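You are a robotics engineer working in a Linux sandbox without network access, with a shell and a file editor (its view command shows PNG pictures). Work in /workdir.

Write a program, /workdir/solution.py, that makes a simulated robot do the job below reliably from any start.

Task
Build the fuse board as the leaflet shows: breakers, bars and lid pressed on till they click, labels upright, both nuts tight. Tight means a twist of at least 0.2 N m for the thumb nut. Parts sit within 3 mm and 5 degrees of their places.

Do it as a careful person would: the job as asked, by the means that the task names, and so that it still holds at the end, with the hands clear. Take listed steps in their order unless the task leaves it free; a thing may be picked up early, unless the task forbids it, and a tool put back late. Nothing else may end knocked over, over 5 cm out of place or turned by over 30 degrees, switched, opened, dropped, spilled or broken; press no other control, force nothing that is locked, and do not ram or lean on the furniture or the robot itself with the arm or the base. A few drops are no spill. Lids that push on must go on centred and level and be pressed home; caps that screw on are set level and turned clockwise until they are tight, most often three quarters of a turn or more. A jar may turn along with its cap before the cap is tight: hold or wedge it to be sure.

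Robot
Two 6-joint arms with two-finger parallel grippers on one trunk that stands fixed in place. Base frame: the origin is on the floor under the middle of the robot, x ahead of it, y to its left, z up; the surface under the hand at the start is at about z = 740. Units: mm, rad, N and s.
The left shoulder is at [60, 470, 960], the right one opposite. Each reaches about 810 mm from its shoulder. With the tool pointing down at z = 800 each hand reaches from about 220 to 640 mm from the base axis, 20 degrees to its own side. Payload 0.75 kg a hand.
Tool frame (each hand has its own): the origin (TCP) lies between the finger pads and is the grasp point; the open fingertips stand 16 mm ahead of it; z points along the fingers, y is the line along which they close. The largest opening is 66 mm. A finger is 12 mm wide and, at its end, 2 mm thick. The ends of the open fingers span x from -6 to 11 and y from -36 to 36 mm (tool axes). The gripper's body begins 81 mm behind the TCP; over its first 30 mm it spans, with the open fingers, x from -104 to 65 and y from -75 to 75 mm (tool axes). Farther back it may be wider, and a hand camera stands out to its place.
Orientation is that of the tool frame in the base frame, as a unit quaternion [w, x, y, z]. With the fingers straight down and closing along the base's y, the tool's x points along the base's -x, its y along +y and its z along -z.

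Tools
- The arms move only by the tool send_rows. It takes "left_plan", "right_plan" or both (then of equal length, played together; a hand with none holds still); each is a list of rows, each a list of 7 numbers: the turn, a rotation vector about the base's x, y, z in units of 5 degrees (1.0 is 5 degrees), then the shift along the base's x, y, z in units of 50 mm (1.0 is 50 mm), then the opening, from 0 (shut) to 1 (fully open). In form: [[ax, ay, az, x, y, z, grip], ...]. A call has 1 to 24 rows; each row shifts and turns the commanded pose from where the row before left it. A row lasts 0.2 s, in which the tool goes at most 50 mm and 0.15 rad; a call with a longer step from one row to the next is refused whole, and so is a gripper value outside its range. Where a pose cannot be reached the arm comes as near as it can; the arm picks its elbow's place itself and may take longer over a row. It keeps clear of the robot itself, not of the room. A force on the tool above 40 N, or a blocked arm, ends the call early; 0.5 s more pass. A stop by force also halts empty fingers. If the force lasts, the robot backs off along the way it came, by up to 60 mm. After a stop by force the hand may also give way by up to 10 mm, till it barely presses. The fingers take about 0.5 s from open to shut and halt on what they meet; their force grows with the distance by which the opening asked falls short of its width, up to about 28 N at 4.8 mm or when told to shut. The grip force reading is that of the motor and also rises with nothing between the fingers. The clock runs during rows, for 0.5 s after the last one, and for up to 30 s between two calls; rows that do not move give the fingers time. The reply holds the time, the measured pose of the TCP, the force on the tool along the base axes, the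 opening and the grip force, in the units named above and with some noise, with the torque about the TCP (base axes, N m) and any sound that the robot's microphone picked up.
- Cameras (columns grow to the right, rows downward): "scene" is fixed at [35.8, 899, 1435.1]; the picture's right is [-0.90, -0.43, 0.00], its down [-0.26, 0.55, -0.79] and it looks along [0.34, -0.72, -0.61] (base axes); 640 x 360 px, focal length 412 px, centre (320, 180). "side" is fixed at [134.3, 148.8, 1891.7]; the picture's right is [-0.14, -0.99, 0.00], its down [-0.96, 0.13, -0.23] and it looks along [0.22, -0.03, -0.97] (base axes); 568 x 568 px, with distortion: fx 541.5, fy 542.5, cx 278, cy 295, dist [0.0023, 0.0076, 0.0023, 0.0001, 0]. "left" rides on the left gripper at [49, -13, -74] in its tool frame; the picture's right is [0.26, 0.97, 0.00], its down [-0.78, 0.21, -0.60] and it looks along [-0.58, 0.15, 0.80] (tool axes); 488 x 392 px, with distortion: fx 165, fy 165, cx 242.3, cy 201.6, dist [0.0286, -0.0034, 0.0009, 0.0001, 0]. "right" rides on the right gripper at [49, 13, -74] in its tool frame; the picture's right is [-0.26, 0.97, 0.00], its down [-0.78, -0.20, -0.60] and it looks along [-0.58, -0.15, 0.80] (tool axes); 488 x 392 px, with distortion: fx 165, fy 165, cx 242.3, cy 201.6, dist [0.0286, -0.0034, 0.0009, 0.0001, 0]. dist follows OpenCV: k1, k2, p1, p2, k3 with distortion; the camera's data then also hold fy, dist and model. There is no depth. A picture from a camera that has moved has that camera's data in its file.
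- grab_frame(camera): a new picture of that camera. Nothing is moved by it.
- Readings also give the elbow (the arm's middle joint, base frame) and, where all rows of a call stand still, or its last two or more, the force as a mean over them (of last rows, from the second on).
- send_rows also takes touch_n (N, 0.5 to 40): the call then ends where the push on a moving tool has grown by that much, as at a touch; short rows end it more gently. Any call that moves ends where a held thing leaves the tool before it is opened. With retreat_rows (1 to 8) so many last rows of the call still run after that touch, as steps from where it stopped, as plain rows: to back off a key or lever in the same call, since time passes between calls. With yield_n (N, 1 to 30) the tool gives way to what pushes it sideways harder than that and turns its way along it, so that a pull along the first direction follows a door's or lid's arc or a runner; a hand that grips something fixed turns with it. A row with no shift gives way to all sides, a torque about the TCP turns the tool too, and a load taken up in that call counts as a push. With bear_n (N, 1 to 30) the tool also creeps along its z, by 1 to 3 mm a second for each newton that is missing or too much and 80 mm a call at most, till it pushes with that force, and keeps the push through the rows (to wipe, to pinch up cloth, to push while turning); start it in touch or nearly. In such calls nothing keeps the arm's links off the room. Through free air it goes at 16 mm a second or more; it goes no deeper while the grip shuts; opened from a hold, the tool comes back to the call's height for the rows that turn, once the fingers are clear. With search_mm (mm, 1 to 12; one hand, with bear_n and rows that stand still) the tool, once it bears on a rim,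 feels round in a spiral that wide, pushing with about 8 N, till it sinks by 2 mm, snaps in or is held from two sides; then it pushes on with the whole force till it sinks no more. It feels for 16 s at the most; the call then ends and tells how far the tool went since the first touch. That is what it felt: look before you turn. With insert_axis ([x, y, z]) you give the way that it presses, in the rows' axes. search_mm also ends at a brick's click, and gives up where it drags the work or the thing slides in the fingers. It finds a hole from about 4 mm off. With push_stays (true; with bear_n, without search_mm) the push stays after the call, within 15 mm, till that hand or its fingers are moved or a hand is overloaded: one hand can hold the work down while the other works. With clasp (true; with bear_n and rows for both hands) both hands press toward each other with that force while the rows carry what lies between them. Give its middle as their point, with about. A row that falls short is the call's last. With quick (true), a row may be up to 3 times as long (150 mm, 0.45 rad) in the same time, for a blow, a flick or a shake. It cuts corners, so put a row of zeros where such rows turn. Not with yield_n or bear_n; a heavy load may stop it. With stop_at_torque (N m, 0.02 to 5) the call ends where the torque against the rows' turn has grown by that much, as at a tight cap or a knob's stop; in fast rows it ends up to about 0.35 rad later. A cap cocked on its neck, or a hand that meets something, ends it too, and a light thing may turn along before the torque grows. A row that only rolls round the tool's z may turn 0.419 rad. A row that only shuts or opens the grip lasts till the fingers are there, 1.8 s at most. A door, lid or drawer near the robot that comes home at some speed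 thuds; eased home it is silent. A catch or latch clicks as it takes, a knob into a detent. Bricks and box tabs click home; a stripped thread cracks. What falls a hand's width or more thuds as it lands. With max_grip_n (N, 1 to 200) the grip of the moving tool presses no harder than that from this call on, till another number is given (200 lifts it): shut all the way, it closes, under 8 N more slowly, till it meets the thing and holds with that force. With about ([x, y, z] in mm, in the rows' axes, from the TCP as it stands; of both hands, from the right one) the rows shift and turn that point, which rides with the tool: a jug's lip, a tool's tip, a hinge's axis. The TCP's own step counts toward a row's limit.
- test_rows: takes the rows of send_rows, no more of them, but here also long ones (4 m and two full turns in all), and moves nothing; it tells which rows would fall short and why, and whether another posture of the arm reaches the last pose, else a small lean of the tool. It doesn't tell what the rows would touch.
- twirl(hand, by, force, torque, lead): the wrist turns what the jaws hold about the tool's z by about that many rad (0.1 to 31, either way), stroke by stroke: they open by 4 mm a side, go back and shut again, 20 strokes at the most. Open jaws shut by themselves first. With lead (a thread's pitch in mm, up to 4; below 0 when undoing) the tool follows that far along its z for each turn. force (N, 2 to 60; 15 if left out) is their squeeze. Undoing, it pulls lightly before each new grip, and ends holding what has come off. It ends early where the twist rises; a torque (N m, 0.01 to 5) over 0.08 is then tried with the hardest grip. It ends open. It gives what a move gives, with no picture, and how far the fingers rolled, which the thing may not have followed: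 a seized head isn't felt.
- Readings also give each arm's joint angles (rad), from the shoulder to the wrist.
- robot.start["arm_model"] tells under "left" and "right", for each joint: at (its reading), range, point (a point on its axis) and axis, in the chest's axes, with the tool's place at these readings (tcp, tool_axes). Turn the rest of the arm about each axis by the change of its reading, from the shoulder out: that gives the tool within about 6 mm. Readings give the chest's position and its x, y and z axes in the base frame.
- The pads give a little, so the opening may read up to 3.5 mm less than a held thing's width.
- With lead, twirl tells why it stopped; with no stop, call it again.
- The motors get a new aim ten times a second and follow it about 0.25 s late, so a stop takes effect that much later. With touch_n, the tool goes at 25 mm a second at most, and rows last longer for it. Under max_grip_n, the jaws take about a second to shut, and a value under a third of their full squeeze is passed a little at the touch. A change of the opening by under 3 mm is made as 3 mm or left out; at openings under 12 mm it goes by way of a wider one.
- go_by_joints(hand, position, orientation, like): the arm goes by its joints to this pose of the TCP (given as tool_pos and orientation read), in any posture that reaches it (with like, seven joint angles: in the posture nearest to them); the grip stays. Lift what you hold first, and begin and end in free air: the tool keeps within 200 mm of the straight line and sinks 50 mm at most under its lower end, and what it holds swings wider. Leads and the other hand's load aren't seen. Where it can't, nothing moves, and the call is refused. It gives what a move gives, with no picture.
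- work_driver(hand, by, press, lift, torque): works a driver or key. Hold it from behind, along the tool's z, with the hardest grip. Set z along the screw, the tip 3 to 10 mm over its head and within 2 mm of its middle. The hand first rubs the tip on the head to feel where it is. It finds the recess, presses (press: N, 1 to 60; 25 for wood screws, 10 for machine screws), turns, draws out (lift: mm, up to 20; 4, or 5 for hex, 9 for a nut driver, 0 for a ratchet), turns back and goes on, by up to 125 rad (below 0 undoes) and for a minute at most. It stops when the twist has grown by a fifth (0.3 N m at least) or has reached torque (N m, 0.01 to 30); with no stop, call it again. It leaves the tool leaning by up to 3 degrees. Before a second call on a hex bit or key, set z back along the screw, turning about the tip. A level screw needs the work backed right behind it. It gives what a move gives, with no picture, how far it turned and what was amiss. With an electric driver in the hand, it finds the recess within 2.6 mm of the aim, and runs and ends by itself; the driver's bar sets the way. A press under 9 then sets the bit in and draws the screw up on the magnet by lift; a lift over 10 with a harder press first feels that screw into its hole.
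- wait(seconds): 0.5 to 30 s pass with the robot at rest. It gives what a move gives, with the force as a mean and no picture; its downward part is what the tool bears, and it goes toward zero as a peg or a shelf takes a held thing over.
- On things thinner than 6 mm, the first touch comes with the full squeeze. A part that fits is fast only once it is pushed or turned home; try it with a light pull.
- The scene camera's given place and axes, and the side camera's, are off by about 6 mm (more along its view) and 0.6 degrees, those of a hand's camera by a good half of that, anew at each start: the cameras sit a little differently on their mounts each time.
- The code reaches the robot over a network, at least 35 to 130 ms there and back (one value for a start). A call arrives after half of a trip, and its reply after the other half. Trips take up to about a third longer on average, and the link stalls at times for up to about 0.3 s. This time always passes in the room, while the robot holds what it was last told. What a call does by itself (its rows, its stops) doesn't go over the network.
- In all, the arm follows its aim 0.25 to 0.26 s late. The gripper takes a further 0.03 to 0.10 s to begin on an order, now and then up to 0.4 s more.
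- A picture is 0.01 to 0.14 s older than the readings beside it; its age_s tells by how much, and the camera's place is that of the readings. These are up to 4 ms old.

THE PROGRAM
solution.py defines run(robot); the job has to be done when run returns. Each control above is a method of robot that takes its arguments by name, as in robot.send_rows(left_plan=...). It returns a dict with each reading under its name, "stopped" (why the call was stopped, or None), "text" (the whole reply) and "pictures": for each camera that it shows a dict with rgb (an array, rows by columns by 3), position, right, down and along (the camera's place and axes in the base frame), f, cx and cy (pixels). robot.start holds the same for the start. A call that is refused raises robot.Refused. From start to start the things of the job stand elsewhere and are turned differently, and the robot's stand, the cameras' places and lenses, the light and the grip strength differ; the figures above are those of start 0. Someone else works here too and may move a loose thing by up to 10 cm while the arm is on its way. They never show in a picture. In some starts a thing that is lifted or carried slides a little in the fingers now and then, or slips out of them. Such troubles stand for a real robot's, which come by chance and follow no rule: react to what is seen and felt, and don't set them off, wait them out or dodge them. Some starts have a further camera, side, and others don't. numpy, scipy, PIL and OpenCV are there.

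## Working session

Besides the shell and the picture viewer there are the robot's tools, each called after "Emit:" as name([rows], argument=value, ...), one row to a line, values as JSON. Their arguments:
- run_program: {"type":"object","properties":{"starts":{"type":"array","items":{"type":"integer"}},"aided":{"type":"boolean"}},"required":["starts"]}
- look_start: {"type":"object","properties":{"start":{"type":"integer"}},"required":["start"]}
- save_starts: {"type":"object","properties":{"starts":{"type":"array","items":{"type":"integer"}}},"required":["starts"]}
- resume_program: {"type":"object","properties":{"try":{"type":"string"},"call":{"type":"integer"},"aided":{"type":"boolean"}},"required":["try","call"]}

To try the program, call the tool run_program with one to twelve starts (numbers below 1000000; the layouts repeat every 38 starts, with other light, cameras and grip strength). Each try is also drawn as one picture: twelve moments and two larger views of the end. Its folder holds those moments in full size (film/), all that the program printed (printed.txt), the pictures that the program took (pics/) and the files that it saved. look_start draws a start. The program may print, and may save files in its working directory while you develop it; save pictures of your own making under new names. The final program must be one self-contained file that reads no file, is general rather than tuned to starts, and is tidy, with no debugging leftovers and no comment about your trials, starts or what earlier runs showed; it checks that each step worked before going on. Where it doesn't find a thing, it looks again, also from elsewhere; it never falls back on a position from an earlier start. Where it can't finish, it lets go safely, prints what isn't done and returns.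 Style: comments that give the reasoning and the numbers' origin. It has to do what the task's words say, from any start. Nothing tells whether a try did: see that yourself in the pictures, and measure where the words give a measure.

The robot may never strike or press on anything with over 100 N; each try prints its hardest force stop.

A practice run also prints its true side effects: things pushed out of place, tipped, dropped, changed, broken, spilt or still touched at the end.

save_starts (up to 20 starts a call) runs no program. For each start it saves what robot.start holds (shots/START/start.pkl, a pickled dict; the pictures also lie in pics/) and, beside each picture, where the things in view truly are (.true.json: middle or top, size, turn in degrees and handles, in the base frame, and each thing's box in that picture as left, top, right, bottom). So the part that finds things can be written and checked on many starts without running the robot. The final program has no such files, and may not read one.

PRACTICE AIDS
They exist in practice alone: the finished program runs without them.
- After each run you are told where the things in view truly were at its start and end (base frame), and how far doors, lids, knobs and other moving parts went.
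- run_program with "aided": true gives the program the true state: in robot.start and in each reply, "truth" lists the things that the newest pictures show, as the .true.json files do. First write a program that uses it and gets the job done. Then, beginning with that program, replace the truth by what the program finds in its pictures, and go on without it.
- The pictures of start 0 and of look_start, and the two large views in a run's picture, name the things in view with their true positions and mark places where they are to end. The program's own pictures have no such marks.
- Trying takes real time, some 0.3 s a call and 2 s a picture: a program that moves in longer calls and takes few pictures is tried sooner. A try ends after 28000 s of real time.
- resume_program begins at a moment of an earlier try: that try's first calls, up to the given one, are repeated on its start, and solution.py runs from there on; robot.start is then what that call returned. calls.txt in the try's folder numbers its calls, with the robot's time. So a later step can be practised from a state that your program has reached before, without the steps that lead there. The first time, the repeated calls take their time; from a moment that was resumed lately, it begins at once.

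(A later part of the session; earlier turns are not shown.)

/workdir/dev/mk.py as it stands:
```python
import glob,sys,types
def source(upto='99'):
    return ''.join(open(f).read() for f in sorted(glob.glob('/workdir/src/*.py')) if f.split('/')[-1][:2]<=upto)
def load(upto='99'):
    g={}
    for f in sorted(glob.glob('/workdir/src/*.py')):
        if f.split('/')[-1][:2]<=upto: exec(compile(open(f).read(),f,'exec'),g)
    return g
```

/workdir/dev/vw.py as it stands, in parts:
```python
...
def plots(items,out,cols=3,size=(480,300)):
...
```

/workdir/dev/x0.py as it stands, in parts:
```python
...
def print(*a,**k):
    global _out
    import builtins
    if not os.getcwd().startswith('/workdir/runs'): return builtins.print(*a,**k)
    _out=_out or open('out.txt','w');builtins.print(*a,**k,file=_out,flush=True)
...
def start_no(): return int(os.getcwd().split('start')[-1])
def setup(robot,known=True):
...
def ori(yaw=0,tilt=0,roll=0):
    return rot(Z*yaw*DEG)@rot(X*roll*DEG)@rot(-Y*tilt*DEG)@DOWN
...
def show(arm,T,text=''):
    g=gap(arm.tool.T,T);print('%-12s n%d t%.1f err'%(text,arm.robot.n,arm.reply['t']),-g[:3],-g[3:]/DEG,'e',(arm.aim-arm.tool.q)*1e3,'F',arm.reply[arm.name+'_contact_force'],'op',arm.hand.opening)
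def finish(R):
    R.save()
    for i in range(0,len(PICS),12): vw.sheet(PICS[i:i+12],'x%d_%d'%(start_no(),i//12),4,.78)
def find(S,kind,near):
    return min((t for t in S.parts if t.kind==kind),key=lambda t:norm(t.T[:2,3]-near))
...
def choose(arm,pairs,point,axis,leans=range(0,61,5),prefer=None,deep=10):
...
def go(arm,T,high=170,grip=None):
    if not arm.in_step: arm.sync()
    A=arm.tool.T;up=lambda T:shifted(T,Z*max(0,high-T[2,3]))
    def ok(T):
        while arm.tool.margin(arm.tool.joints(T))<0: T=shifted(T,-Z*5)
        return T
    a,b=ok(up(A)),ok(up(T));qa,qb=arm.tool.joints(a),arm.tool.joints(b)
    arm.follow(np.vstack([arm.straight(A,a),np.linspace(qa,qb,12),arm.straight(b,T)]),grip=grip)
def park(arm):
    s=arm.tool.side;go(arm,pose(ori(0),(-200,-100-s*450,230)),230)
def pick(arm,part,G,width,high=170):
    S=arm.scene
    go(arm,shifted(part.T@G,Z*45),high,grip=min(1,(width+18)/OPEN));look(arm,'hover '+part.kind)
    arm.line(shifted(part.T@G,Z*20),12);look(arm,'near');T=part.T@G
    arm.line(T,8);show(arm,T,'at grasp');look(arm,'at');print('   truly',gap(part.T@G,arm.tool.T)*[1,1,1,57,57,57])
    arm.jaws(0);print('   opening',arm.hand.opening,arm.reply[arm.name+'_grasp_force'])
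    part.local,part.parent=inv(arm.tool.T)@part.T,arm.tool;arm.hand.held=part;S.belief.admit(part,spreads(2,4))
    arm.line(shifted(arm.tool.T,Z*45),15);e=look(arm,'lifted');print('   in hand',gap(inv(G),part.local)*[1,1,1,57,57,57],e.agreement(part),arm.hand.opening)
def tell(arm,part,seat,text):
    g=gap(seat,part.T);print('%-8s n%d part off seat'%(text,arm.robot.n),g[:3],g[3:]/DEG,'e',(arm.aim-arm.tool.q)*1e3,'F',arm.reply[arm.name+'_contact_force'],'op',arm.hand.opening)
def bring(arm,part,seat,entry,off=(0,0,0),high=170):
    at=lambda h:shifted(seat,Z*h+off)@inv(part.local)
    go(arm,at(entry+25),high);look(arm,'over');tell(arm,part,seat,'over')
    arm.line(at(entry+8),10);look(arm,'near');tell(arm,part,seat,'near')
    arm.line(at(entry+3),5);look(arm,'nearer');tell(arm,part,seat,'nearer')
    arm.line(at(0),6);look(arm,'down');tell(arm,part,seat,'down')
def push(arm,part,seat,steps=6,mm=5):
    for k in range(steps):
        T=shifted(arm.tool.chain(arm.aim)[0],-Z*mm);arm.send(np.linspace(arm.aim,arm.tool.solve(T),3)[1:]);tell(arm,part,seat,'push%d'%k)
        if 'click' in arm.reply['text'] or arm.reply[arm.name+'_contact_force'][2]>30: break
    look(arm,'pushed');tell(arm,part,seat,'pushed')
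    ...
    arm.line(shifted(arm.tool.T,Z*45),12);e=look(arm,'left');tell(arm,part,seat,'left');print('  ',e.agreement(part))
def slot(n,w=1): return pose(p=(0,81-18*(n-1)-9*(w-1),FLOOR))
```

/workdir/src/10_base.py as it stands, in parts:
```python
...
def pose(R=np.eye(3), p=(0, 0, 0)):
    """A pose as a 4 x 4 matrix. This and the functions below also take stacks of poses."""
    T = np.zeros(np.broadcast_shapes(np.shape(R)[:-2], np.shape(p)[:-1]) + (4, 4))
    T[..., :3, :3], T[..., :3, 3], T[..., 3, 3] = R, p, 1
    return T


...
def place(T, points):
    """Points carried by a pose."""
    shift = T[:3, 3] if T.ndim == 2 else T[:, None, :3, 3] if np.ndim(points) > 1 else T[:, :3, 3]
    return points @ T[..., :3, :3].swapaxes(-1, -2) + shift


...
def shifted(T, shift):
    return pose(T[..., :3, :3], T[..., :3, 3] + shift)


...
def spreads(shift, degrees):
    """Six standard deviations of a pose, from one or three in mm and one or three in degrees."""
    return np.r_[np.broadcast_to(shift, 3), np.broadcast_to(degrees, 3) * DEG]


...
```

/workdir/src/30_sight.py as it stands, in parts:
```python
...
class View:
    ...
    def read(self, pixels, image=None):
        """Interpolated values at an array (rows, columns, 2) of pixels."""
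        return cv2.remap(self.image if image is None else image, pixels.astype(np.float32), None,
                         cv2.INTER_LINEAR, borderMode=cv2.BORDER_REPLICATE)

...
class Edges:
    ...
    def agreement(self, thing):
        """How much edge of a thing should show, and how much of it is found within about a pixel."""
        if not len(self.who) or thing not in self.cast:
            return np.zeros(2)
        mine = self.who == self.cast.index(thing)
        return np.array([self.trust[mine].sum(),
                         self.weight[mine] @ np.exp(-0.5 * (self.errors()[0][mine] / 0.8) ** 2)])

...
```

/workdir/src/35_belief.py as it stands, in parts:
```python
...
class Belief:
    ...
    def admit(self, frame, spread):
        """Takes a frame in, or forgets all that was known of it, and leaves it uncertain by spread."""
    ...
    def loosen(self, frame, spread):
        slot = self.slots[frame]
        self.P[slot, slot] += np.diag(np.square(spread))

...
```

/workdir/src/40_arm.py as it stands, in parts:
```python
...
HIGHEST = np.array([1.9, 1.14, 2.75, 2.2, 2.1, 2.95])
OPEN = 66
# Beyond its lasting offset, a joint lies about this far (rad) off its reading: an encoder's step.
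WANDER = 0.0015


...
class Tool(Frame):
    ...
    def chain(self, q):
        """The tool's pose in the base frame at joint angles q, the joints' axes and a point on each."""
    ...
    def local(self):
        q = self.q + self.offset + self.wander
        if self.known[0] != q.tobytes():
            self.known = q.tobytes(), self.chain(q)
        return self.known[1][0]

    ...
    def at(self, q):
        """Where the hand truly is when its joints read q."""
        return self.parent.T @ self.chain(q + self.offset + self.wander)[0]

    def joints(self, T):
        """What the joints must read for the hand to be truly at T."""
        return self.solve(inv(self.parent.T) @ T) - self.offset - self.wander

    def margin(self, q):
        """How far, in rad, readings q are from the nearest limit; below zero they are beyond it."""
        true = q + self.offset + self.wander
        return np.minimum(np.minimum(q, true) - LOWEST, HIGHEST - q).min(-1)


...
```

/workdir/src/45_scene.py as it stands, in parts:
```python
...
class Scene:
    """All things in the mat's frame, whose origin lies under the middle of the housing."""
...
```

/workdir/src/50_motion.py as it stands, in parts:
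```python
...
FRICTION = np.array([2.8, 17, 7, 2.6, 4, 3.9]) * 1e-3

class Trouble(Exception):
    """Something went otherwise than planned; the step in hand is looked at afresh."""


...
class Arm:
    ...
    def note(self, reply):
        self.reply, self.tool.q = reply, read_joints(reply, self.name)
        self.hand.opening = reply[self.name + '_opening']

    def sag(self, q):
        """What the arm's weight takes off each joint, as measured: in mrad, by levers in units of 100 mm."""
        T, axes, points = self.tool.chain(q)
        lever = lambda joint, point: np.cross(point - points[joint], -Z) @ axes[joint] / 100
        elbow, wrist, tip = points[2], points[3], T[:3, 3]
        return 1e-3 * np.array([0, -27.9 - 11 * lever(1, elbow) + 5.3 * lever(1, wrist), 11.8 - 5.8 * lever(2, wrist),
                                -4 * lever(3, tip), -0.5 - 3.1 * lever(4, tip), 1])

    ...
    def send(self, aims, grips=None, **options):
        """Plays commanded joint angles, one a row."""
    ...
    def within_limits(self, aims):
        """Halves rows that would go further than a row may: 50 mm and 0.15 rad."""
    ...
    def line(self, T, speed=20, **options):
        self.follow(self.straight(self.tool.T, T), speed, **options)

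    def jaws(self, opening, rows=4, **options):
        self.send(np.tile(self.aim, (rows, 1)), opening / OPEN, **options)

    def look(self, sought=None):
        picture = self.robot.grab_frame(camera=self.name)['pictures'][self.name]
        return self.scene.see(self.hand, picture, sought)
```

```bash
cd /workdir; for s in 0 38 76 114; do echo == $s; cut -c1-230 runs/008_start$s/out.txt; done
```

```text
== 0
grasp (-15, 1)
at grasp     n8 t11.8 err [0.8 0.5 1.6] [ 0.1 -0.2 -0.1] e [ 1.4 -5.8 -1.5 -0.6 -5.4  3.2] F [0.7, -1.1, 3.5] op 66.0
   truly [ 0.5  1.1  2.6  0.  -0.2 -0. ]
   opening 54.9 28.1
   in hand [ 0.7 -0.2  2.7  1.1 -0.2 -0.2] [132.   66.3] 54.9
over     n14 part off seat [ 1.4 -0.7 36.8] [0.7 0.1 0.6] e [ -1.4 -19.   19.4  -5.  -15.1   2.2] F [5.1, -3.4, 2.9] op 54.9
near     n16 part off seat [ 0.9  0.4 17.5] [ 0.3  0.2 -0.1] e [ -1.1 -50.5  21.3   1.9 -16.3  -0.1] F [19.1, -11.7, -1.0] op 54.9
nearer   n18 part off seat [-0.8  1.4 10.2] [0.3 0.3 0.4] e [  0.6 -50.4  11.7   2.9 -14.7  -0.3] F [19.4, -11.4, -3.7] op 54.9
down     n20 part off seat [ 0.7 -0.1  1.6] [-0.1 -0.3 -0. ] e [ 0.4 -8.7  1.6  3.8 -5.7 -5.1] F [-10.4, 7.1, 2.9] op 54.9
push0    n21 part off seat [ 1.3 -0.9  0.5] [-0.1 -0.4 -0.2] e [ -0.2  -6.8  10.9   3.5 -14.9  -2. ] F [-2.2, 1.9, 6.2] op 54.9
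push1    n22 part off seat [ 1.9 -1.4  0.1] [-0.2 -0.6 -0.2] e [ -0.2   0.8  11.    3.  -18.4  -0.8] F [4.3, -2.9, 12.2] op 54.9
push2    n23 part off seat [ 2.8 -2.1  0.3] [-0.4 -0.8 -0.3] e [ -0.2   8.6  12.5   2.5 -22.7   0.2] F [-4.8, 1.5, 14.6] op 54.9
push3    n24 part off seat [ 3.1 -1.8 -0.8] [-0.3 -0.9 -0.2] e [ -0.2  14.7  13.5   4.1 -29.7  -0.7] F [-11.2, 6.9, 19.4] op 54.9
push4    n25 part off seat [ 3.6 -2.2 -0.7] [-0.5 -1.  -0.1] e [ -0.2  23.   14.    3.6 -35.5  -1.6] F [-6.7, 3.8, 23.1] op 54.9
   >> 26 30.5 ['heard: snap']
push5    n26 part off seat [ 3.9 -1.9 -1.8] [-0.4 -1.1 -0.2] e [ -0.2  29.6  14.    5.1 -42.1  -0.6] F [-17.8, 11.1, 25.8] op 55.0
pushed   n27 part off seat [ 3.1 -1.2 -0.8] [-0.4 -1.  -0.2] e [  0.8  35.8   4.6   4.3 -36.1  -0.7] F [-17.8, 11.1, 25.8] op 55.0
left     n32 part off seat [ 3.5 -1.9  0.4] [-2.4 -4.4 -1.3] e [  1.9 -37.7 -30.   -2.6  21.4   1. ] F [18.4, -10.8, -5.3] op 65.9
   [112.7  52.3]
[[  -0.    -0.2   -1.  -242.8]
 [   0.    -1.     0.2  179.6]
 [  -1.     0.     0.    -1.7]
 [   0.     0.     0.     1. ]]
[[  -0.3    0.9   -0.4 -239.5]
 [  -1.    -0.3    0.1   88.2]
 [  -0.     0.4    0.9   -2.6]
 [   0.     0.     0.     1. ]]
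== 38
grasp (0, 1)
at grasp     n8 t13.3 err [-1.5  0.6 -0.5] [ 0.1 -0.   0.2] e [ 2.8 -3.2 -8.7 -5.1  3.2  8.2] F [2.7, 0.1, 4.2] op 62.2
   truly [-0.8 -0.2 -0.4  0.2 -0.1  0.1]
   opening 44.0 29.3
   in hand [ 0.4 -0.1 -1.5 -0.   0.1  0.1] [238.5 200.7] 44.0
over     n14 part off seat [-2.5 -1.6 22.5] [-0.2  0.2 -0. ] e [ 1.7 -9.7 -8.6  0.2 -0.2  2.9] F [-1.2, -2.2, 2.8] op 44.0
near     n16 part off seat [-0.9 -1.4  6.4] [-0.3  0.4  0.1] e [ -0.5 -12.5  -2.9  -1.8  -8.5   1.6] F [-4.7, -5.5, 1.5] op 44.0
nearer   n18 part off seat [1.8 1.6 5.2] [ 0.3 -0.2 -0.3] e [  3.2 -11.7   5.2  -2.7  -8.2   2.1] F [1.6, 2.0, 2.3] op 44.0
down     n20 part off seat [0.8 0.2 1.3] [ 0.1 -0.1  0. ] e [ 4.1 -9.6  4.9 -2.  -7.8 -3.3] F [4.8, 3.8, 8.7] op 44.0
left     n25 part off seat [1.  0.1 1.6] [0.1 0.2 0.3] e [  2.7 -51.4 -10.6   0.7   5.3  -0.4] F [-0.4, -0.3, -6.1] op 56.2
   [256.5 210.3]
grasp (-5, 1)
at grasp     n31 t43.4 err [ 0.5  0.6 -1.8] [ 0.4 -0.  -0.2] e [  0.9 -20.   15.2   3.8 -14.8  -2.4] F [-2.8, 5.4, 2.9] op 62.2
   truly [ 0.7  0.1 -1.3  0.4 -0.1 -0.2]
   opening 44.0 29.1
   in hand [-0.5 -0.  -1.5 -0.1 -0.2 -0.2] [258.7 206.7] 44.0
over     n37 part off seat [ 0.8  2.2 39.1] [-0.4 -0.   0.2] e [  1.1  -9.1  13.7  -0.1 -15.8  -1.5] F [14.7, -9.9, 15.1] op 44.4
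near     n39 part off seat [ 4.2  0.5 29.3] [-0.6 -0.8 -0.1] e [  7.9   9.3  10.7  -2.7 -16.9   6.6] F [-1.6, 4.1, 16.0] op 45.1
nearer   n41 part off seat [3.  2.1 7.8] [ 0.3 -0.5  0.3] e [ 6.6 -7.   1.8  5.8  1.7  1.7] F [8.7, -3.1, 6.4] op 44.8
down     n43 part off seat [ 2.2 -0.1  6.1] [ 0.1 -0.4  0.3] e [  4.9  -3.8  15.8  10.3 -13.8  -8.8] F [-11.5, 9.5, 8.6] op 44.4
push0    n44 part off seat [1.5 0.3 4.7] [ 0.1 -0.4  0.2] e [  4.8   3.8  12.8  10.5 -19.4  -7.3] F [1.0, 1.6, 14.1] op 44.4
push1    n45 part off seat [ 2.1 -1.5  4.5] [-0.2 -0.6  0.2] e [  3.8   9.3  17.8   8.7 -23.8  -8.6] F [-1.2, 3.7, 19.2] op 44.4
push2    n46 part off seat [ 2.7 -2.5  4.6] [-0.4 -0.7  0.1] e [  3.8  15.2  23.1   7.  -31.   -7.8] F [-4.8, 5.8, 20.9] op 44.4
push3    n47 part off seat [ 2.8 -5.6  5.3] [-0.9 -1.  -0.1] e [  1.8  23.3  25.9   2.3 -33.8  -6. ] F [0.0, 0.5, 25.5] op 44.4
push4    n48 part off seat [ 2.4 -9.5  3.1] [-1.3 -1.2 -0.4] e [ -2.2  27.8  26.   -1.5 -30.4  -5.2] F [3.0, -2.2, 25.1] op 44.8
push5    n49 part off seat [  3.5 -13.5   3.2] [-1.9 -1.7 -0.5] e [ -5.2  34.6  28.6  -4.2 -26.6  -6.4] F [-2.8, 0.6, 26.0] op 44.4
pushed   n50 part off seat [  2.9 -14.4   3.5] [-1.9 -1.5 -0.2] e [ -6.   33.1  32.7  -5.3 -29.1  -8.5] F [-2.8, 0.6, 26.0] op 44.4
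left     n55 part off seat [  5.8 -15.8   4.7] [-0.  -4.1 -1.5] e [  0.4 -68.1  13.4  -3.8  -9.3   4.4] F [-2.7, 1.8, -7.0] op 55.5
   [218.   54.6]
== 76
grasp (0, 1)
at grasp     n8 t12.6 err [ 2.  -0.1  0.9] [ 0.1 -0.  -0. ] e [ -1.4  -8.3  -5.5   5.2 -10.3  -2.5] F [-7.3, 7.9, 3.6] op 28.0
   truly [ 1.2 -0.   1.5 -0.1 -0.  -0.1]
   opening 8.9 33.0
   in hand [-2.  -1.1  1.1  0.9  1.4  0.3] [191.  127.1] 8.9
over     n14 part off seat [-2.7  3.5 37.3] [ 0.1 -0.1 -0.3] e [ -0.8   8.5 -18.9   1.5  -1.3   1.3] F [3.4, -1.8, 3.7] op 8.9
near     n16 part off seat [-2.6  1.4 13.2] [ 0.3  0.2 -0. ] e [  2.8  -0.9 -23.5   4.3  -0.3   3.2] F [-11.0, 7.4, 1.5] op 8.9
nearer   n18 part off seat [-1.2 -1.  13.2] [-0.2  0.2 -0.1] e [ -2.   -1.  -20.9  -0.6  -5.5  -0.8] F [-12.5, 8.0, 0.8] op 8.9
down     n20 part off seat [0.6 0.8 4. ] [-0.  -0.2 -0. ] e [-1.8  3.2 -2.4 -0.4 -7.4  5.7] F [2.8, -2.2, 8.8] op 8.9
push0    n21 part off seat [1.6 0.5 3.5] [-0.  -0.4 -0. ] e [ -1.9   9.9   1.3   1.8 -14.1   4.8] F [0.6, 1.3, 15.3] op 8.9
push1    n22 part off seat [ 2.5 -0.1  3.7] [-0.2 -0.7 -0. ] e [ -1.9  18.5   3.5   2.1 -20.    4.2] F [-2.4, 2.8, 22.7] op 8.9
push2    n23 part off seat [ 2.6 -0.2  3.3] [-0.3 -0.8 -0. ] e [ -1.9  27.3   3.5   2.4 -26.7   3.6] F [-3.1, 3.7, 28.9] op 9.0
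push3    n24 part off seat [ 2.6 -0.2  2.8] [-0.3 -0.8 -0. ] e [ -1.9  36.2   3.1   2.7 -34.3   3.1] F [-8.7, 7.1, 33.2] op 9.1
pushed   n25 part off seat [1.7 0.4 3.8] [-0.4 -0.7  0.1] e [ -1.6  39.6  -0.9   1.1 -33.2   3.5] F [-8.7, 7.1, 33.2] op 9.1
left     n30 part off seat [ 2.1 -2.9  0.6] [-1.2 -0.3 -0.2] e [  0.1 -46.5 -17.7   0.   11.3   3.6] F [-1.0, 1.7, -7.0] op 22.0
   [312.5 214.4]
== 114
grasp (-5, 1)
at grasp     n8 t11.2 err [-0.6 -0.1 -0. ] [-0.2  0.  -0.1] e [-3.8 -8.9 -0.8  1.5 -1.1 -4.6] F [-1.4, 2.5, 2.6] op 34.0
   truly [-0.6  0.3 -0.2 -0.1 -0.1 -0.1]
   opening 14.5 33.1
   in hand [-0.4  0.  -0.5 -0.3  0.1 -3.5] [54.6 46.7] 14.5
over     n14 part off seat [-3.   0.5 82. ] [-0.2 -0.   0.9] e [ -1.2  -6.7  10.2  -1.7 -14.6   0.2] F [2.9, -2.4, 4.7] op 14.5
near     n16 part off seat [-0.7  0.4 60.8] [0.2 0.2 0.7] e [ -2.1 -10.4   9.3  -1.5 -16.3  -8.3] F [0.4, -1.5, 3.9] op 14.5
nearer   n18 part off seat [-0.7 -1.1 55.9] [-0.3 -0.1  0.1] e [-2.2 -7.4  1.5 -2.7 -6.3 -3.2] F [3.8, -2.0, 3.6] op 14.5
down     n20 part off seat [0.6 0.3 2.7] [-0.1 -0.2  0.7] e [-0.7 -5.6  2.  -4.5 -7.5  0.2] F [3.0, -2.4, 4.2] op 14.5
push0    n21 part off seat [ 1.3  0.5 -0.2] [-0.1 -0.2  0.6] e [  0.1  -3.2   5.1  -4.  -12.    2.5] F [1.5, -1.7, 9.5] op 14.5
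push1    n22 part off seat [ 2.5 -0.2 -0.1] [-0.3 -0.5  0.6] e [  0.1   5.    7.9  -4.1 -17.    2.5] F [0.2, -1.3, 15.3] op 14.5
push2    n23 part off seat [ 3.3 -0.7 -0.6] [-0.4 -0.8  0.5] e [  0.1  13.3   8.3  -4.1 -20.8   2.6] F [-0.1, -0.8, 20.4] op 14.5
pushed   n24 part off seat [ 2.6 -0.5 -0.2] [-0.3 -0.7  0.9] e [ -1.1  15.2   6.   -2.9 -20.5   0. ] F [-0.1, -0.8, 20.4] op 14.5
left     n29 part off seat [ 3.5 -0.3 -0.9] [-0.3 -1.4  0.3] e [  0.2 -46.  -13.8   2.    3.3  -3. ] F [-1.6, 0.8, -6.7] op 28.3
   [38.  30.4]
mat0         n32 t38.1 err [-0.3 -0.5 -0.4] [-0.1 -0.1  0.2] e [  1.7   3.8  -7.2   3.1 -15.1  -0.9] F [-10.0, 5.5, 13.4] op 0.0
mat1         n33 t39.0 err [-0.3 -0.5 -0.4] [-0.1 -0.1  0.2] e [  1.7  16.8  -7.2   3.8 -28.1  -1.8] F [-14.8, 6.9, 25.4] op 0.0
   >> 34 40.5 ['stops so far: 1, the hardest at 40 N', 'stopped in row 2 (left hand): the force on the tool passed its limit at 40 N (the readings are from after the stop); the commanded pose is now the measured one']
Traceback (most recent call last):
  File "solution.py", line 28, in run
    try: {0:e_bar,38:e_breaker,76:e_comb,114:e_sleeve}[start_no()](R,S,L,Rt)
         ~~~~~~~~~~~~~~~~~~~~~~~~~~~~~~~~~~~~~~~~~~~~~~~~~~~~~~~~~^^^^^^^^^^
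  File "solution.py", line 23, in e_sleeve
    T=shifted(L.tool.chain(L.aim)[0],-Z*5);L.send(np.linspace(L.aim,L.tool.solve(T),3)[1:]);show(L,pose(ori(0),(-120,230,16)),'mat%d'%k)
                                           ~~~~~~^^^^^^^^^^^^^^^^^^^^^^^^^^^^^^^^^^^^^^^^^^
  File "/workdir/dev/x0.py", line 28, in send
    try: _send(self,aims,*a,**k)
         ~~~~~^^^^^^^^^^^^^^^^^^
  File "/workdir/src/50_motion.py", line 63, in send
    raise Trouble(f'the {self.name} arm was stopped: {self.reply["stopped"]}')
Trouble: the left arm was stopped: stopped in row 2 (left hand): the force on the tool passed its limit at 40 N (the readings are from after the stop); the commanded pose is now the measured one
```

View /workdir/v/x38_1.png

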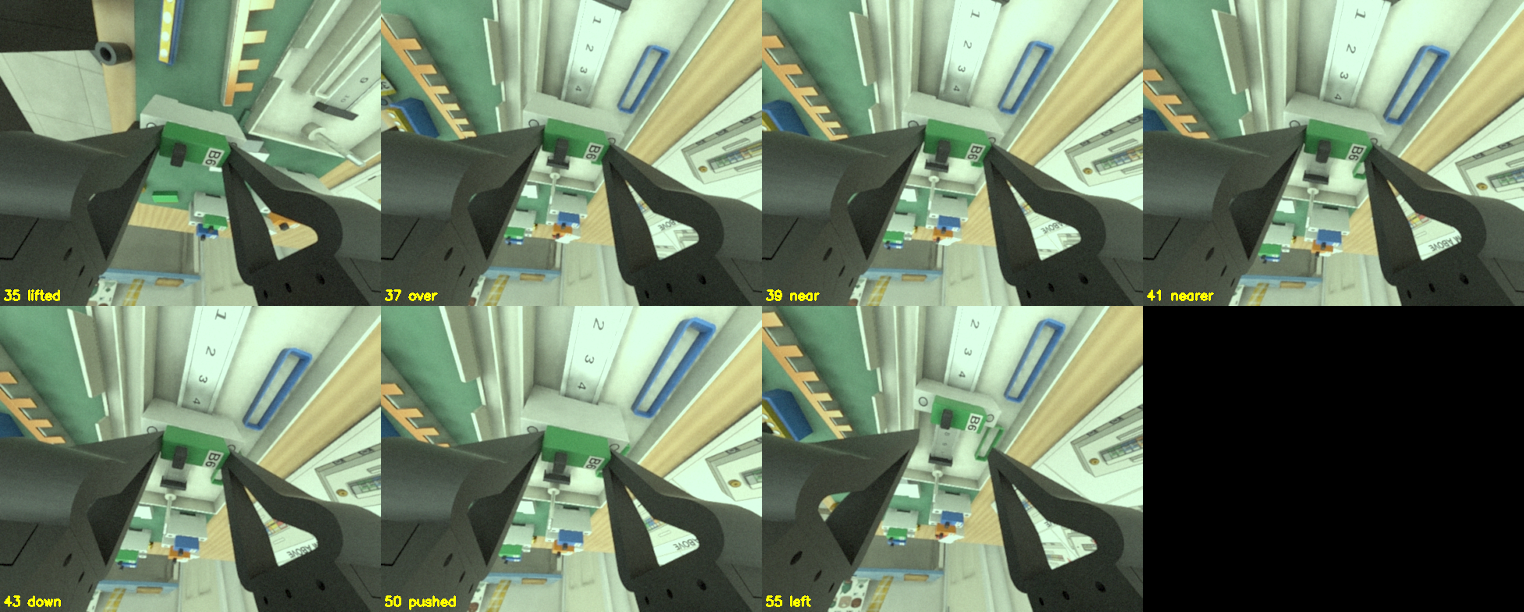

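View /workdir/v/x0_0.png

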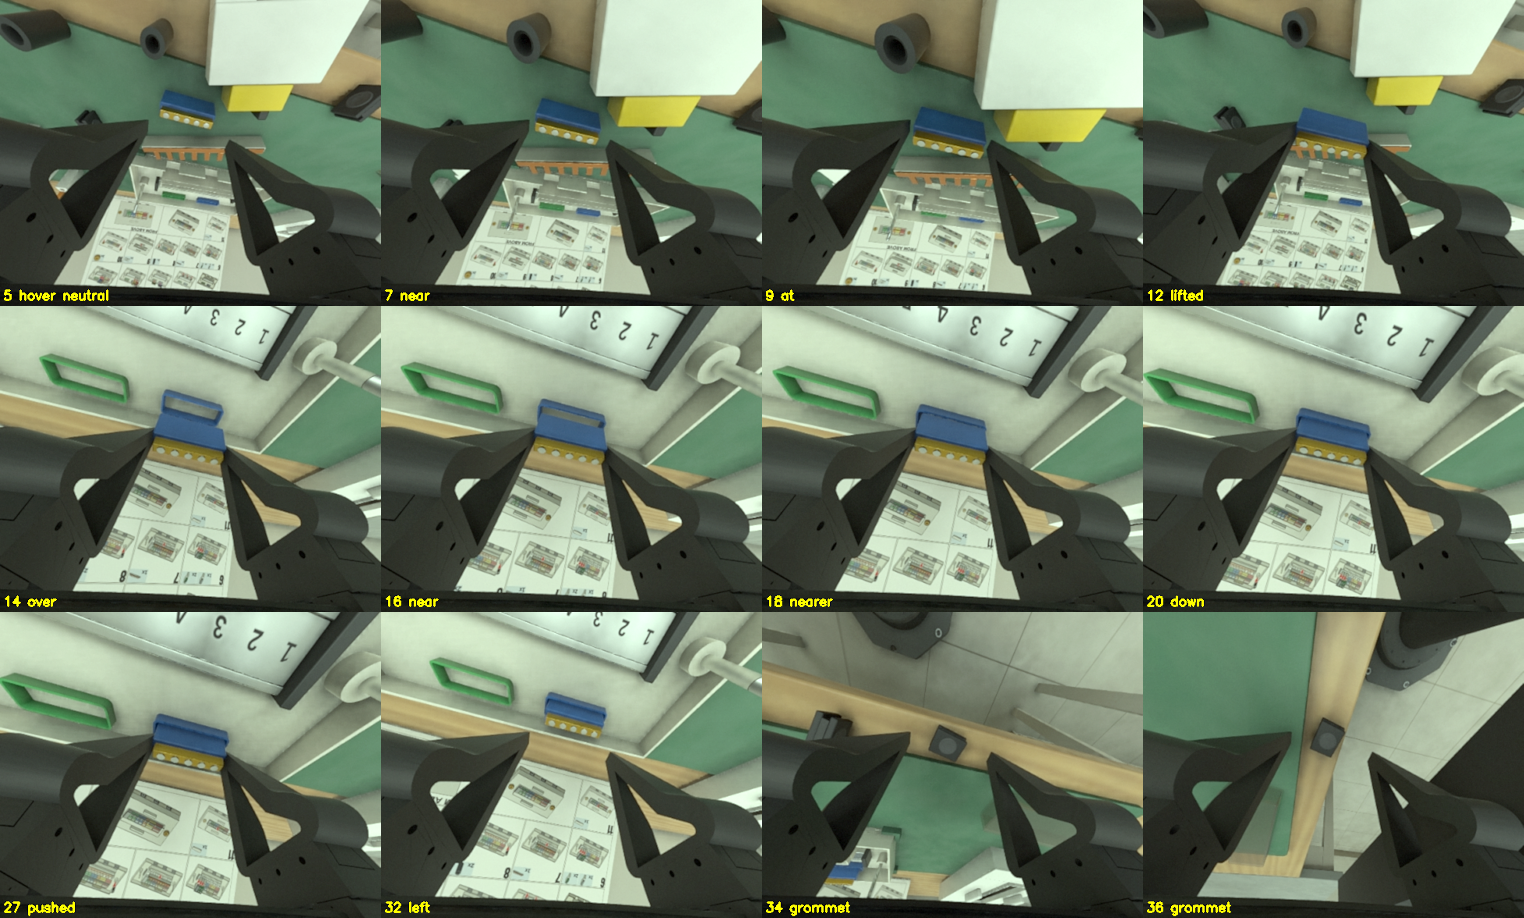

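```bash
cd /workdir; cat > dev/t30.py <<'EOF'
import sys,glob;sys.path[:0]=['/workdir/dev']
from x0 import *
D=[]
for f in sorted(glob.glob('/workdir/runs/00[78]*/log.pkl')):
    S=Scene()
    for name,kw,r,x in pickle.load(open(f,'rb')):
        if not x or r['stopped']: continue
        h=x['arm'];t=S.hands[h].tool;q=x['q'];T,ax,pt=t.chain(q)
        J=np.array([np.r_[np.cross(ax[j],(T[:3,3]-pt[j])/1e3),ax[j]] for j in range(6)])
        a=Arm.__new__(Arm);a.tool=t
        D.append((J,x['aims'][-1]-q-a.sag(q),np.array(r[h+'_contact_force']),np.array(r[h+'_wrist_torque'])))
F=np.array([d[2] for d in D]);M=np.array([d[3] for d in D])
for name,op in (('full',lambda J:np.linalg.inv(J)[:3]),('lin',lambda J:np.linalg.pinv(J[:,:3])),('first3',lambda J:np.c_[np.linalg.inv(J[:3,:3]),np.zeros((3,3))])):
    A=np.array([-op(J)*e for J,e,_,_ in D]).reshape(-1,6);k=np.linalg.lstsq(A,F.ravel(),rcond=None)[0]
    print(name,k,(F-(A@k).reshape(-1,3)).std(0),F.std(0))
E=np.array([d[1] for d in D])*1e3
tau=np.array([J[:,:3]@f for J,e,f,m in D]);tau2=np.array([J@np.r_[f,m] for J,e,f,m in D])
vw.plots([('j%d J F vs e'%j,[(E[:,j],tau[:,j])],False) for j in (0,1,2,4)]+[('j%d M'%j,[(E[:,j],(tau2-tau)[:,j])],False) for j in (1,5)],'a')
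EOF
python dev/t30.py
```

```text
full [25.4 69.3 23.9  4.8 58.  -1.4] [5.5 4.5 3.7] [6.5 5.1 5.5]
lin [ 44.3  93.8 325.6  49.5 192.8   0. ] [4.7 3.9 3.2] [6.5 5.1 5.5]
first3 [34.7 88.4 68.9  0.   0.   0. ] [4.9 4.1 4.4] [6.5 5.1 5.5]
```

View /workdir/v/a.png

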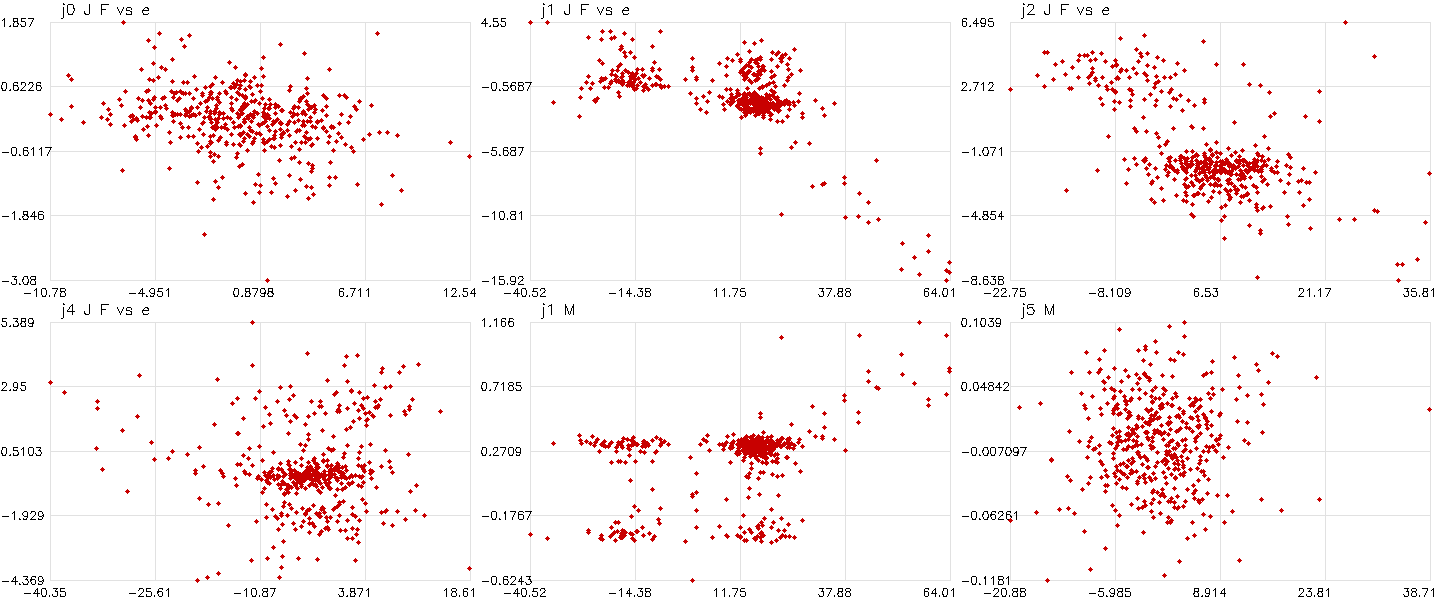

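View /workdir/v/x76_0.png

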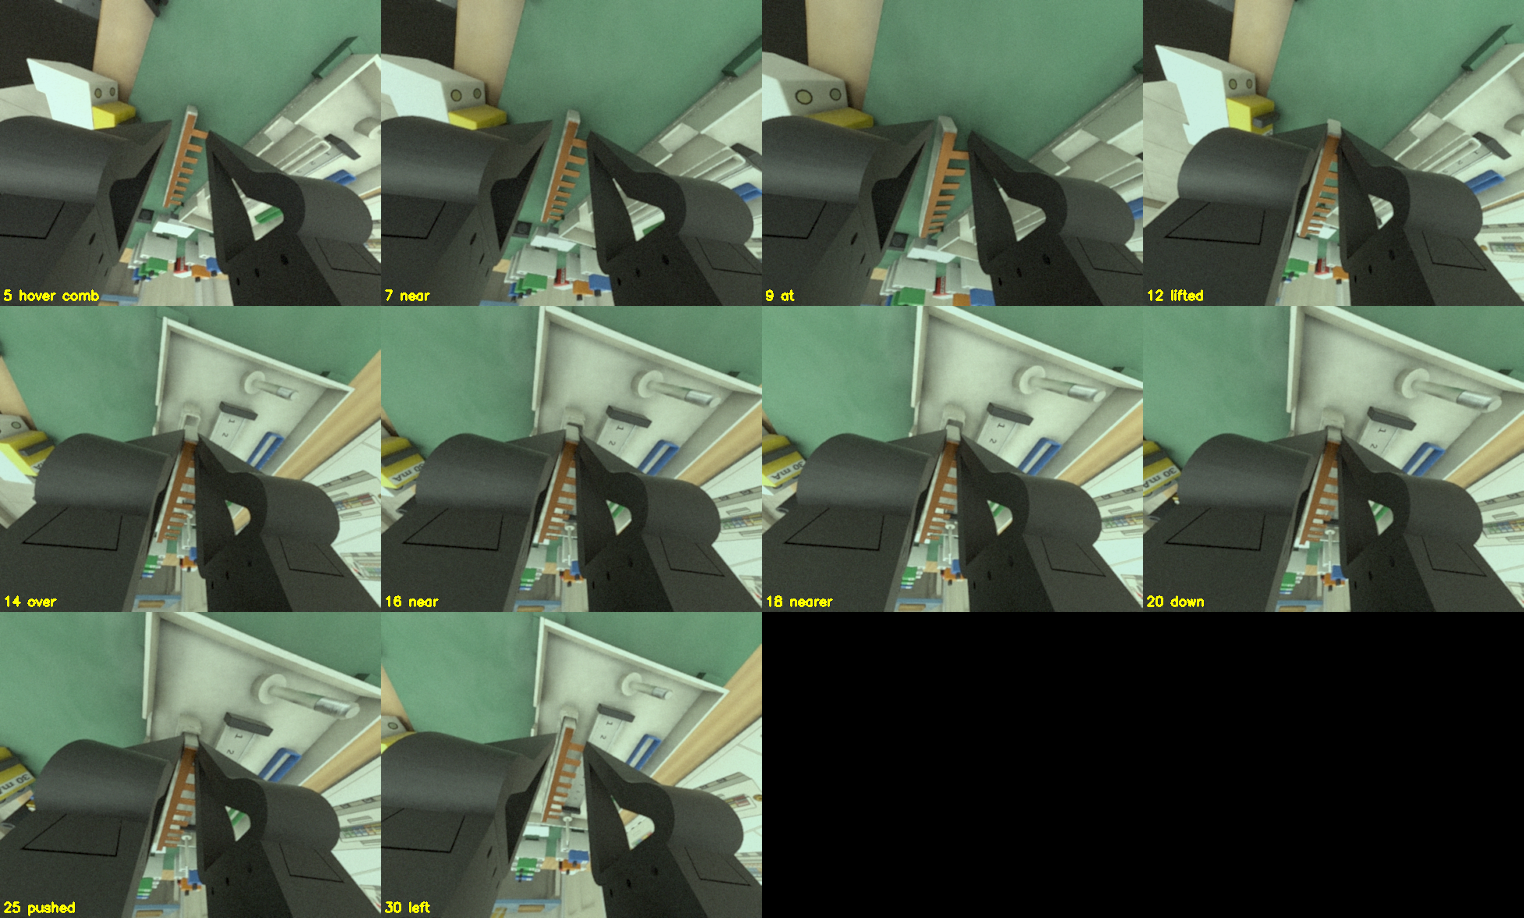

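```bash
cd /workdir; python - <<'EOF'
s=open('src/50_motion.py').read()
s=s.replace('''

class Trouble''','''# The joints' stiffness in N m / rad, from how the force reading grows as the command goes beyond a touch.
STIFFNESS = np.array([50, 330, 280, 95, 46, 13])


class Trouble''')
s=s.replace('''    def jaws(self''','''    def strain(self, q, force, twist=0):
        """By how much the commands must lead the joints for the pads to push down so hard, and turn clockwise."""
        T, axes, points = self.tool.chain(q)
        pads = place(T, PADS)
        return np.array([axis @ (np.cross(pads - point, -Z * force) / 1000 - Z * twist)
                         for axis, point in zip(axes, points)]) / STIFFNESS

    def press(self, T, force, rows=3, rest=1):
        """Pushes straight down at pose T. A command that merely lay lower would also push sideways, and slide."""
        q = self.tool.joints(T)
        self.way = np.clip((self.tool.joints(shifted(T, -Z * 3)) - q) / 0.001, -1, 1) * (force > 0)
        aim = q + self.sag(q) + self.bias + FRICTION * self.way + self.strain(q, force)
        self.send(self.within_limits(np.vstack([np.linspace(self.aim, aim, rows + 1)[1:]] + [aim] * rest)))

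    def jaws(self''')
open('src/50_motion.py','w').write(s)
s=open('src/40_arm.py').read()
s=s.replace("OPEN = 66\n","OPEN = 66\n# The middle of what the pads hold, in the tool's frame: near the fingertips, which meet first.\nPADS = np.array([2, 0, 10.])\n")
open('src/40_arm.py','w').write(s)
s=open('dev/x0.py').read()
old=s[s.index("def push("):s.index("def slot(")]
s=s.replace(old,'''def touched(arm,part):
    B=arm.scene.belief;B.loosen(arm.scene.housing,spreads((1,1,0),(0,0,.2)));B.loosen(part,spreads(1.2,2.5));B.loosen(arm.tool,np.repeat([0,.004],6))
def push(arm,part,seat,forces=(6,12,18,24,30)):
    T0=seat@inv(part.local)
    for f in forces:
        T=T0.copy();T[2,3]=arm.tool.T[2,3]
        arm.press(T,f);tell(arm,part,seat,'push%d'%f);print('       M',arm.reply[arm.name+'_wrist_torque'])
        if 'heard' in arm.reply['text']: break
    touched(arm,part);look(arm,'pushed');tell(arm,part,seat,'pushed')
def release(arm,part,seat,width):
    S=arm.scene;arm.press(arm.tool.T,0);touched(arm,part);look(arm,'eased');tell(arm,part,seat,'eased')
    arm.jaws(min(OPEN,width+12));part.local,part.parent=part.T,S.bench;arm.hand.held=None;S.belief.admit(part,spreads(2,3))
    arm.line(shifted(arm.tool.T,Z*30),12);e=look(arm,'left');tell(arm,part,seat,'left');print('  ',e.agreement(part),'housing',gap(np.eye(4),S.housing.T)*[1,1,1,57,57,57])
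''')
s=s.replace("    at=lambda h:shifted(seat,Z*h+off)@inv(part.local)\n","    at=lambda h:shifted(seat,Z*h+off)@inv(part.local)\n")
s=s.replace("    arm.line(at(entry+3),5);look(arm,'nearer');tell(arm,part,seat,'nearer')\n","    arm.line(at(entry+4),5);tell(arm,part,seat,'nearer')\n")
s=s.replace("    arm.line(at(0),6);look(arm,'down')","    arm.line(at(0),6);touched(arm,part);look(arm,'down')")
s=s.replace("    arm.line(T,8);show(arm,T,'at grasp');look(arm,'at');print('   truly',gap(part.T@G,arm.tool.T)*[1,1,1,57,57,57])\n","    arm.line(T,8);show(arm,T,'at grasp')\n")
s=s.replace("'F',arm.reply[arm.name+'_contact_force'],'op',arm.hand.opening)\ndef bring","'F',arm.reply[arm.name+'_contact_force'],'op',arm.hand.opening)\ndef bring").replace("g[3:]/DEG,'e',(arm.aim-arm.tool.q)*1e3,'F'","g[3:]/DEG,'F'")
open('dev/x0.py','w').write(s)
EOF
cat > solution.py <<'EOF'
import sys;sys.path.insert(0,'/workdir/dev')
from x0 import *
def away(L): go(L,pose(ori(0),(-200,350,230)),230)
def hand_over(L,Rt,p,mid,point,axis,width):
    away(L);G=choose(Rt,[p.T,mid],point,axis);pick(Rt,p,G,width);bring(Rt,p,mid,0);release(Rt,p,mid,width);park(Rt)
def e_breaker(R,S,L,Rt):
    for near,n in(((-62,-275),5),((-62,-320),6)):
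        p=find(S,'green',near);hand_over(L,Rt,p,pose(p=(-160,-130,0)),(0,0,56),X,44)
        seat=slot(n);G=choose(L,[p.T,seat],(0,0,56),X);pick(L,p,G,44);bring(L,p,seat,36,(0.5,0,0));push(L,p,seat);release(L,p,seat,44)
def e_grommet(R,S,L,Rt):
    away(L);p=find(S,'grommet',(-138,-184));seat=pose(p=(NOTCH_X,-70,SILL-3))
    G=choose(Rt,[p.T,seat],(0,0,15),X);pick(Rt,p,G,12.6);bring(Rt,p,seat,23);push(Rt,p,seat,(6,12,18));release(Rt,p,seat,12.6)
    park(Rt);g=find(S,'grommet',(-244,180))
    for yaw,t in((0,20),(90,20),(-90,20),(150,10)):
        T=pose(ori(yaw,t),g.middle+Z*22)
        if L.tool.margin(L.tool.joints(T))>0: go(L,T,60);look(L,'grommet')
def cover(R,S,L,Rt):
    p=find(S,'cover',(0,0));seat=pose(p=(0,0,WALL_TOP))
    G=choose(L,[p.T,seat],(-FIN_X,0,41),X,deep=10);pick(L,p,G,8.4);bring(L,p,seat,14,high=190);push(L,p,seat,(6,12));release(L,p,seat,8.4)
def e_lid(R,S,L,Rt):
    park(Rt);cover(R,S,L,Rt)
    p=find(S,'lid',(0,0));p.local=p.local@pose(rot(Z*np.pi));seat=pose(p=(0,0,WALL_TOP+COVER_TOP))
    p.local=p.local;G=choose(L,[p.T,seat],(0,0,16),X);pick(L,p,G,57);bring(L,p,seat,6);push(L,p,seat);release(L,p,seat,57)
def e_nut(R,S,L,Rt):
    n=find(S,'nut',(0,0));hand_over(L,Rt,n,pose(p=(-170,-130,0)),(0,0,9),Y,25)
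    p=find(S,'sleeve',(-245,-104));p.local=pose(p=p.local[:3,3]);seat=pose(p=(0,122,BOSS_TOP))
    G=choose(L,[p.T,seat],(0,0,30),Y);pick(L,p,G,16);bring(L,p,seat,STUD_TOP-BOSS_TOP);release(L,p,seat,16)
    cover(R,S,L,Rt)
    seat=pose(p=(0,122,WALL_TOP+COVER_TOP+6));n.local=pose(p=n.local[:3,3])
    G=choose(L,[n.T,seat],(0,0,9),Y);pick(L,n,G,25);bring(L,n,seat,6);push(L,n,seat,(4,))
    for k in range(4):
        L.note(R.twirl(hand='left',by=3.0,force=15,torque=.3,lead=1.0));print(L.reply['text'].split('\n')[:3],L.tool.T[:3,3]);
        n.parent and (setattr(n,'local',n.T),setattr(n,'parent',S.bench));L.hand.held=None;S.belief.admit(n,spreads(2,3));look(L,'twirl');tell(L,n,seat,'twirl')
def run(robot):
    R,S,L,Rt=setup(robot)
    try: {0:e_breaker,38:e_grommet,76:e_lid,114:e_nut}[start_no()](R,S,L,Rt)
    except Exception:
        import traceback;print(traceback.format_exc()[-600:])
    finally: finish(R)
EOF
```

```text
(no output)
```

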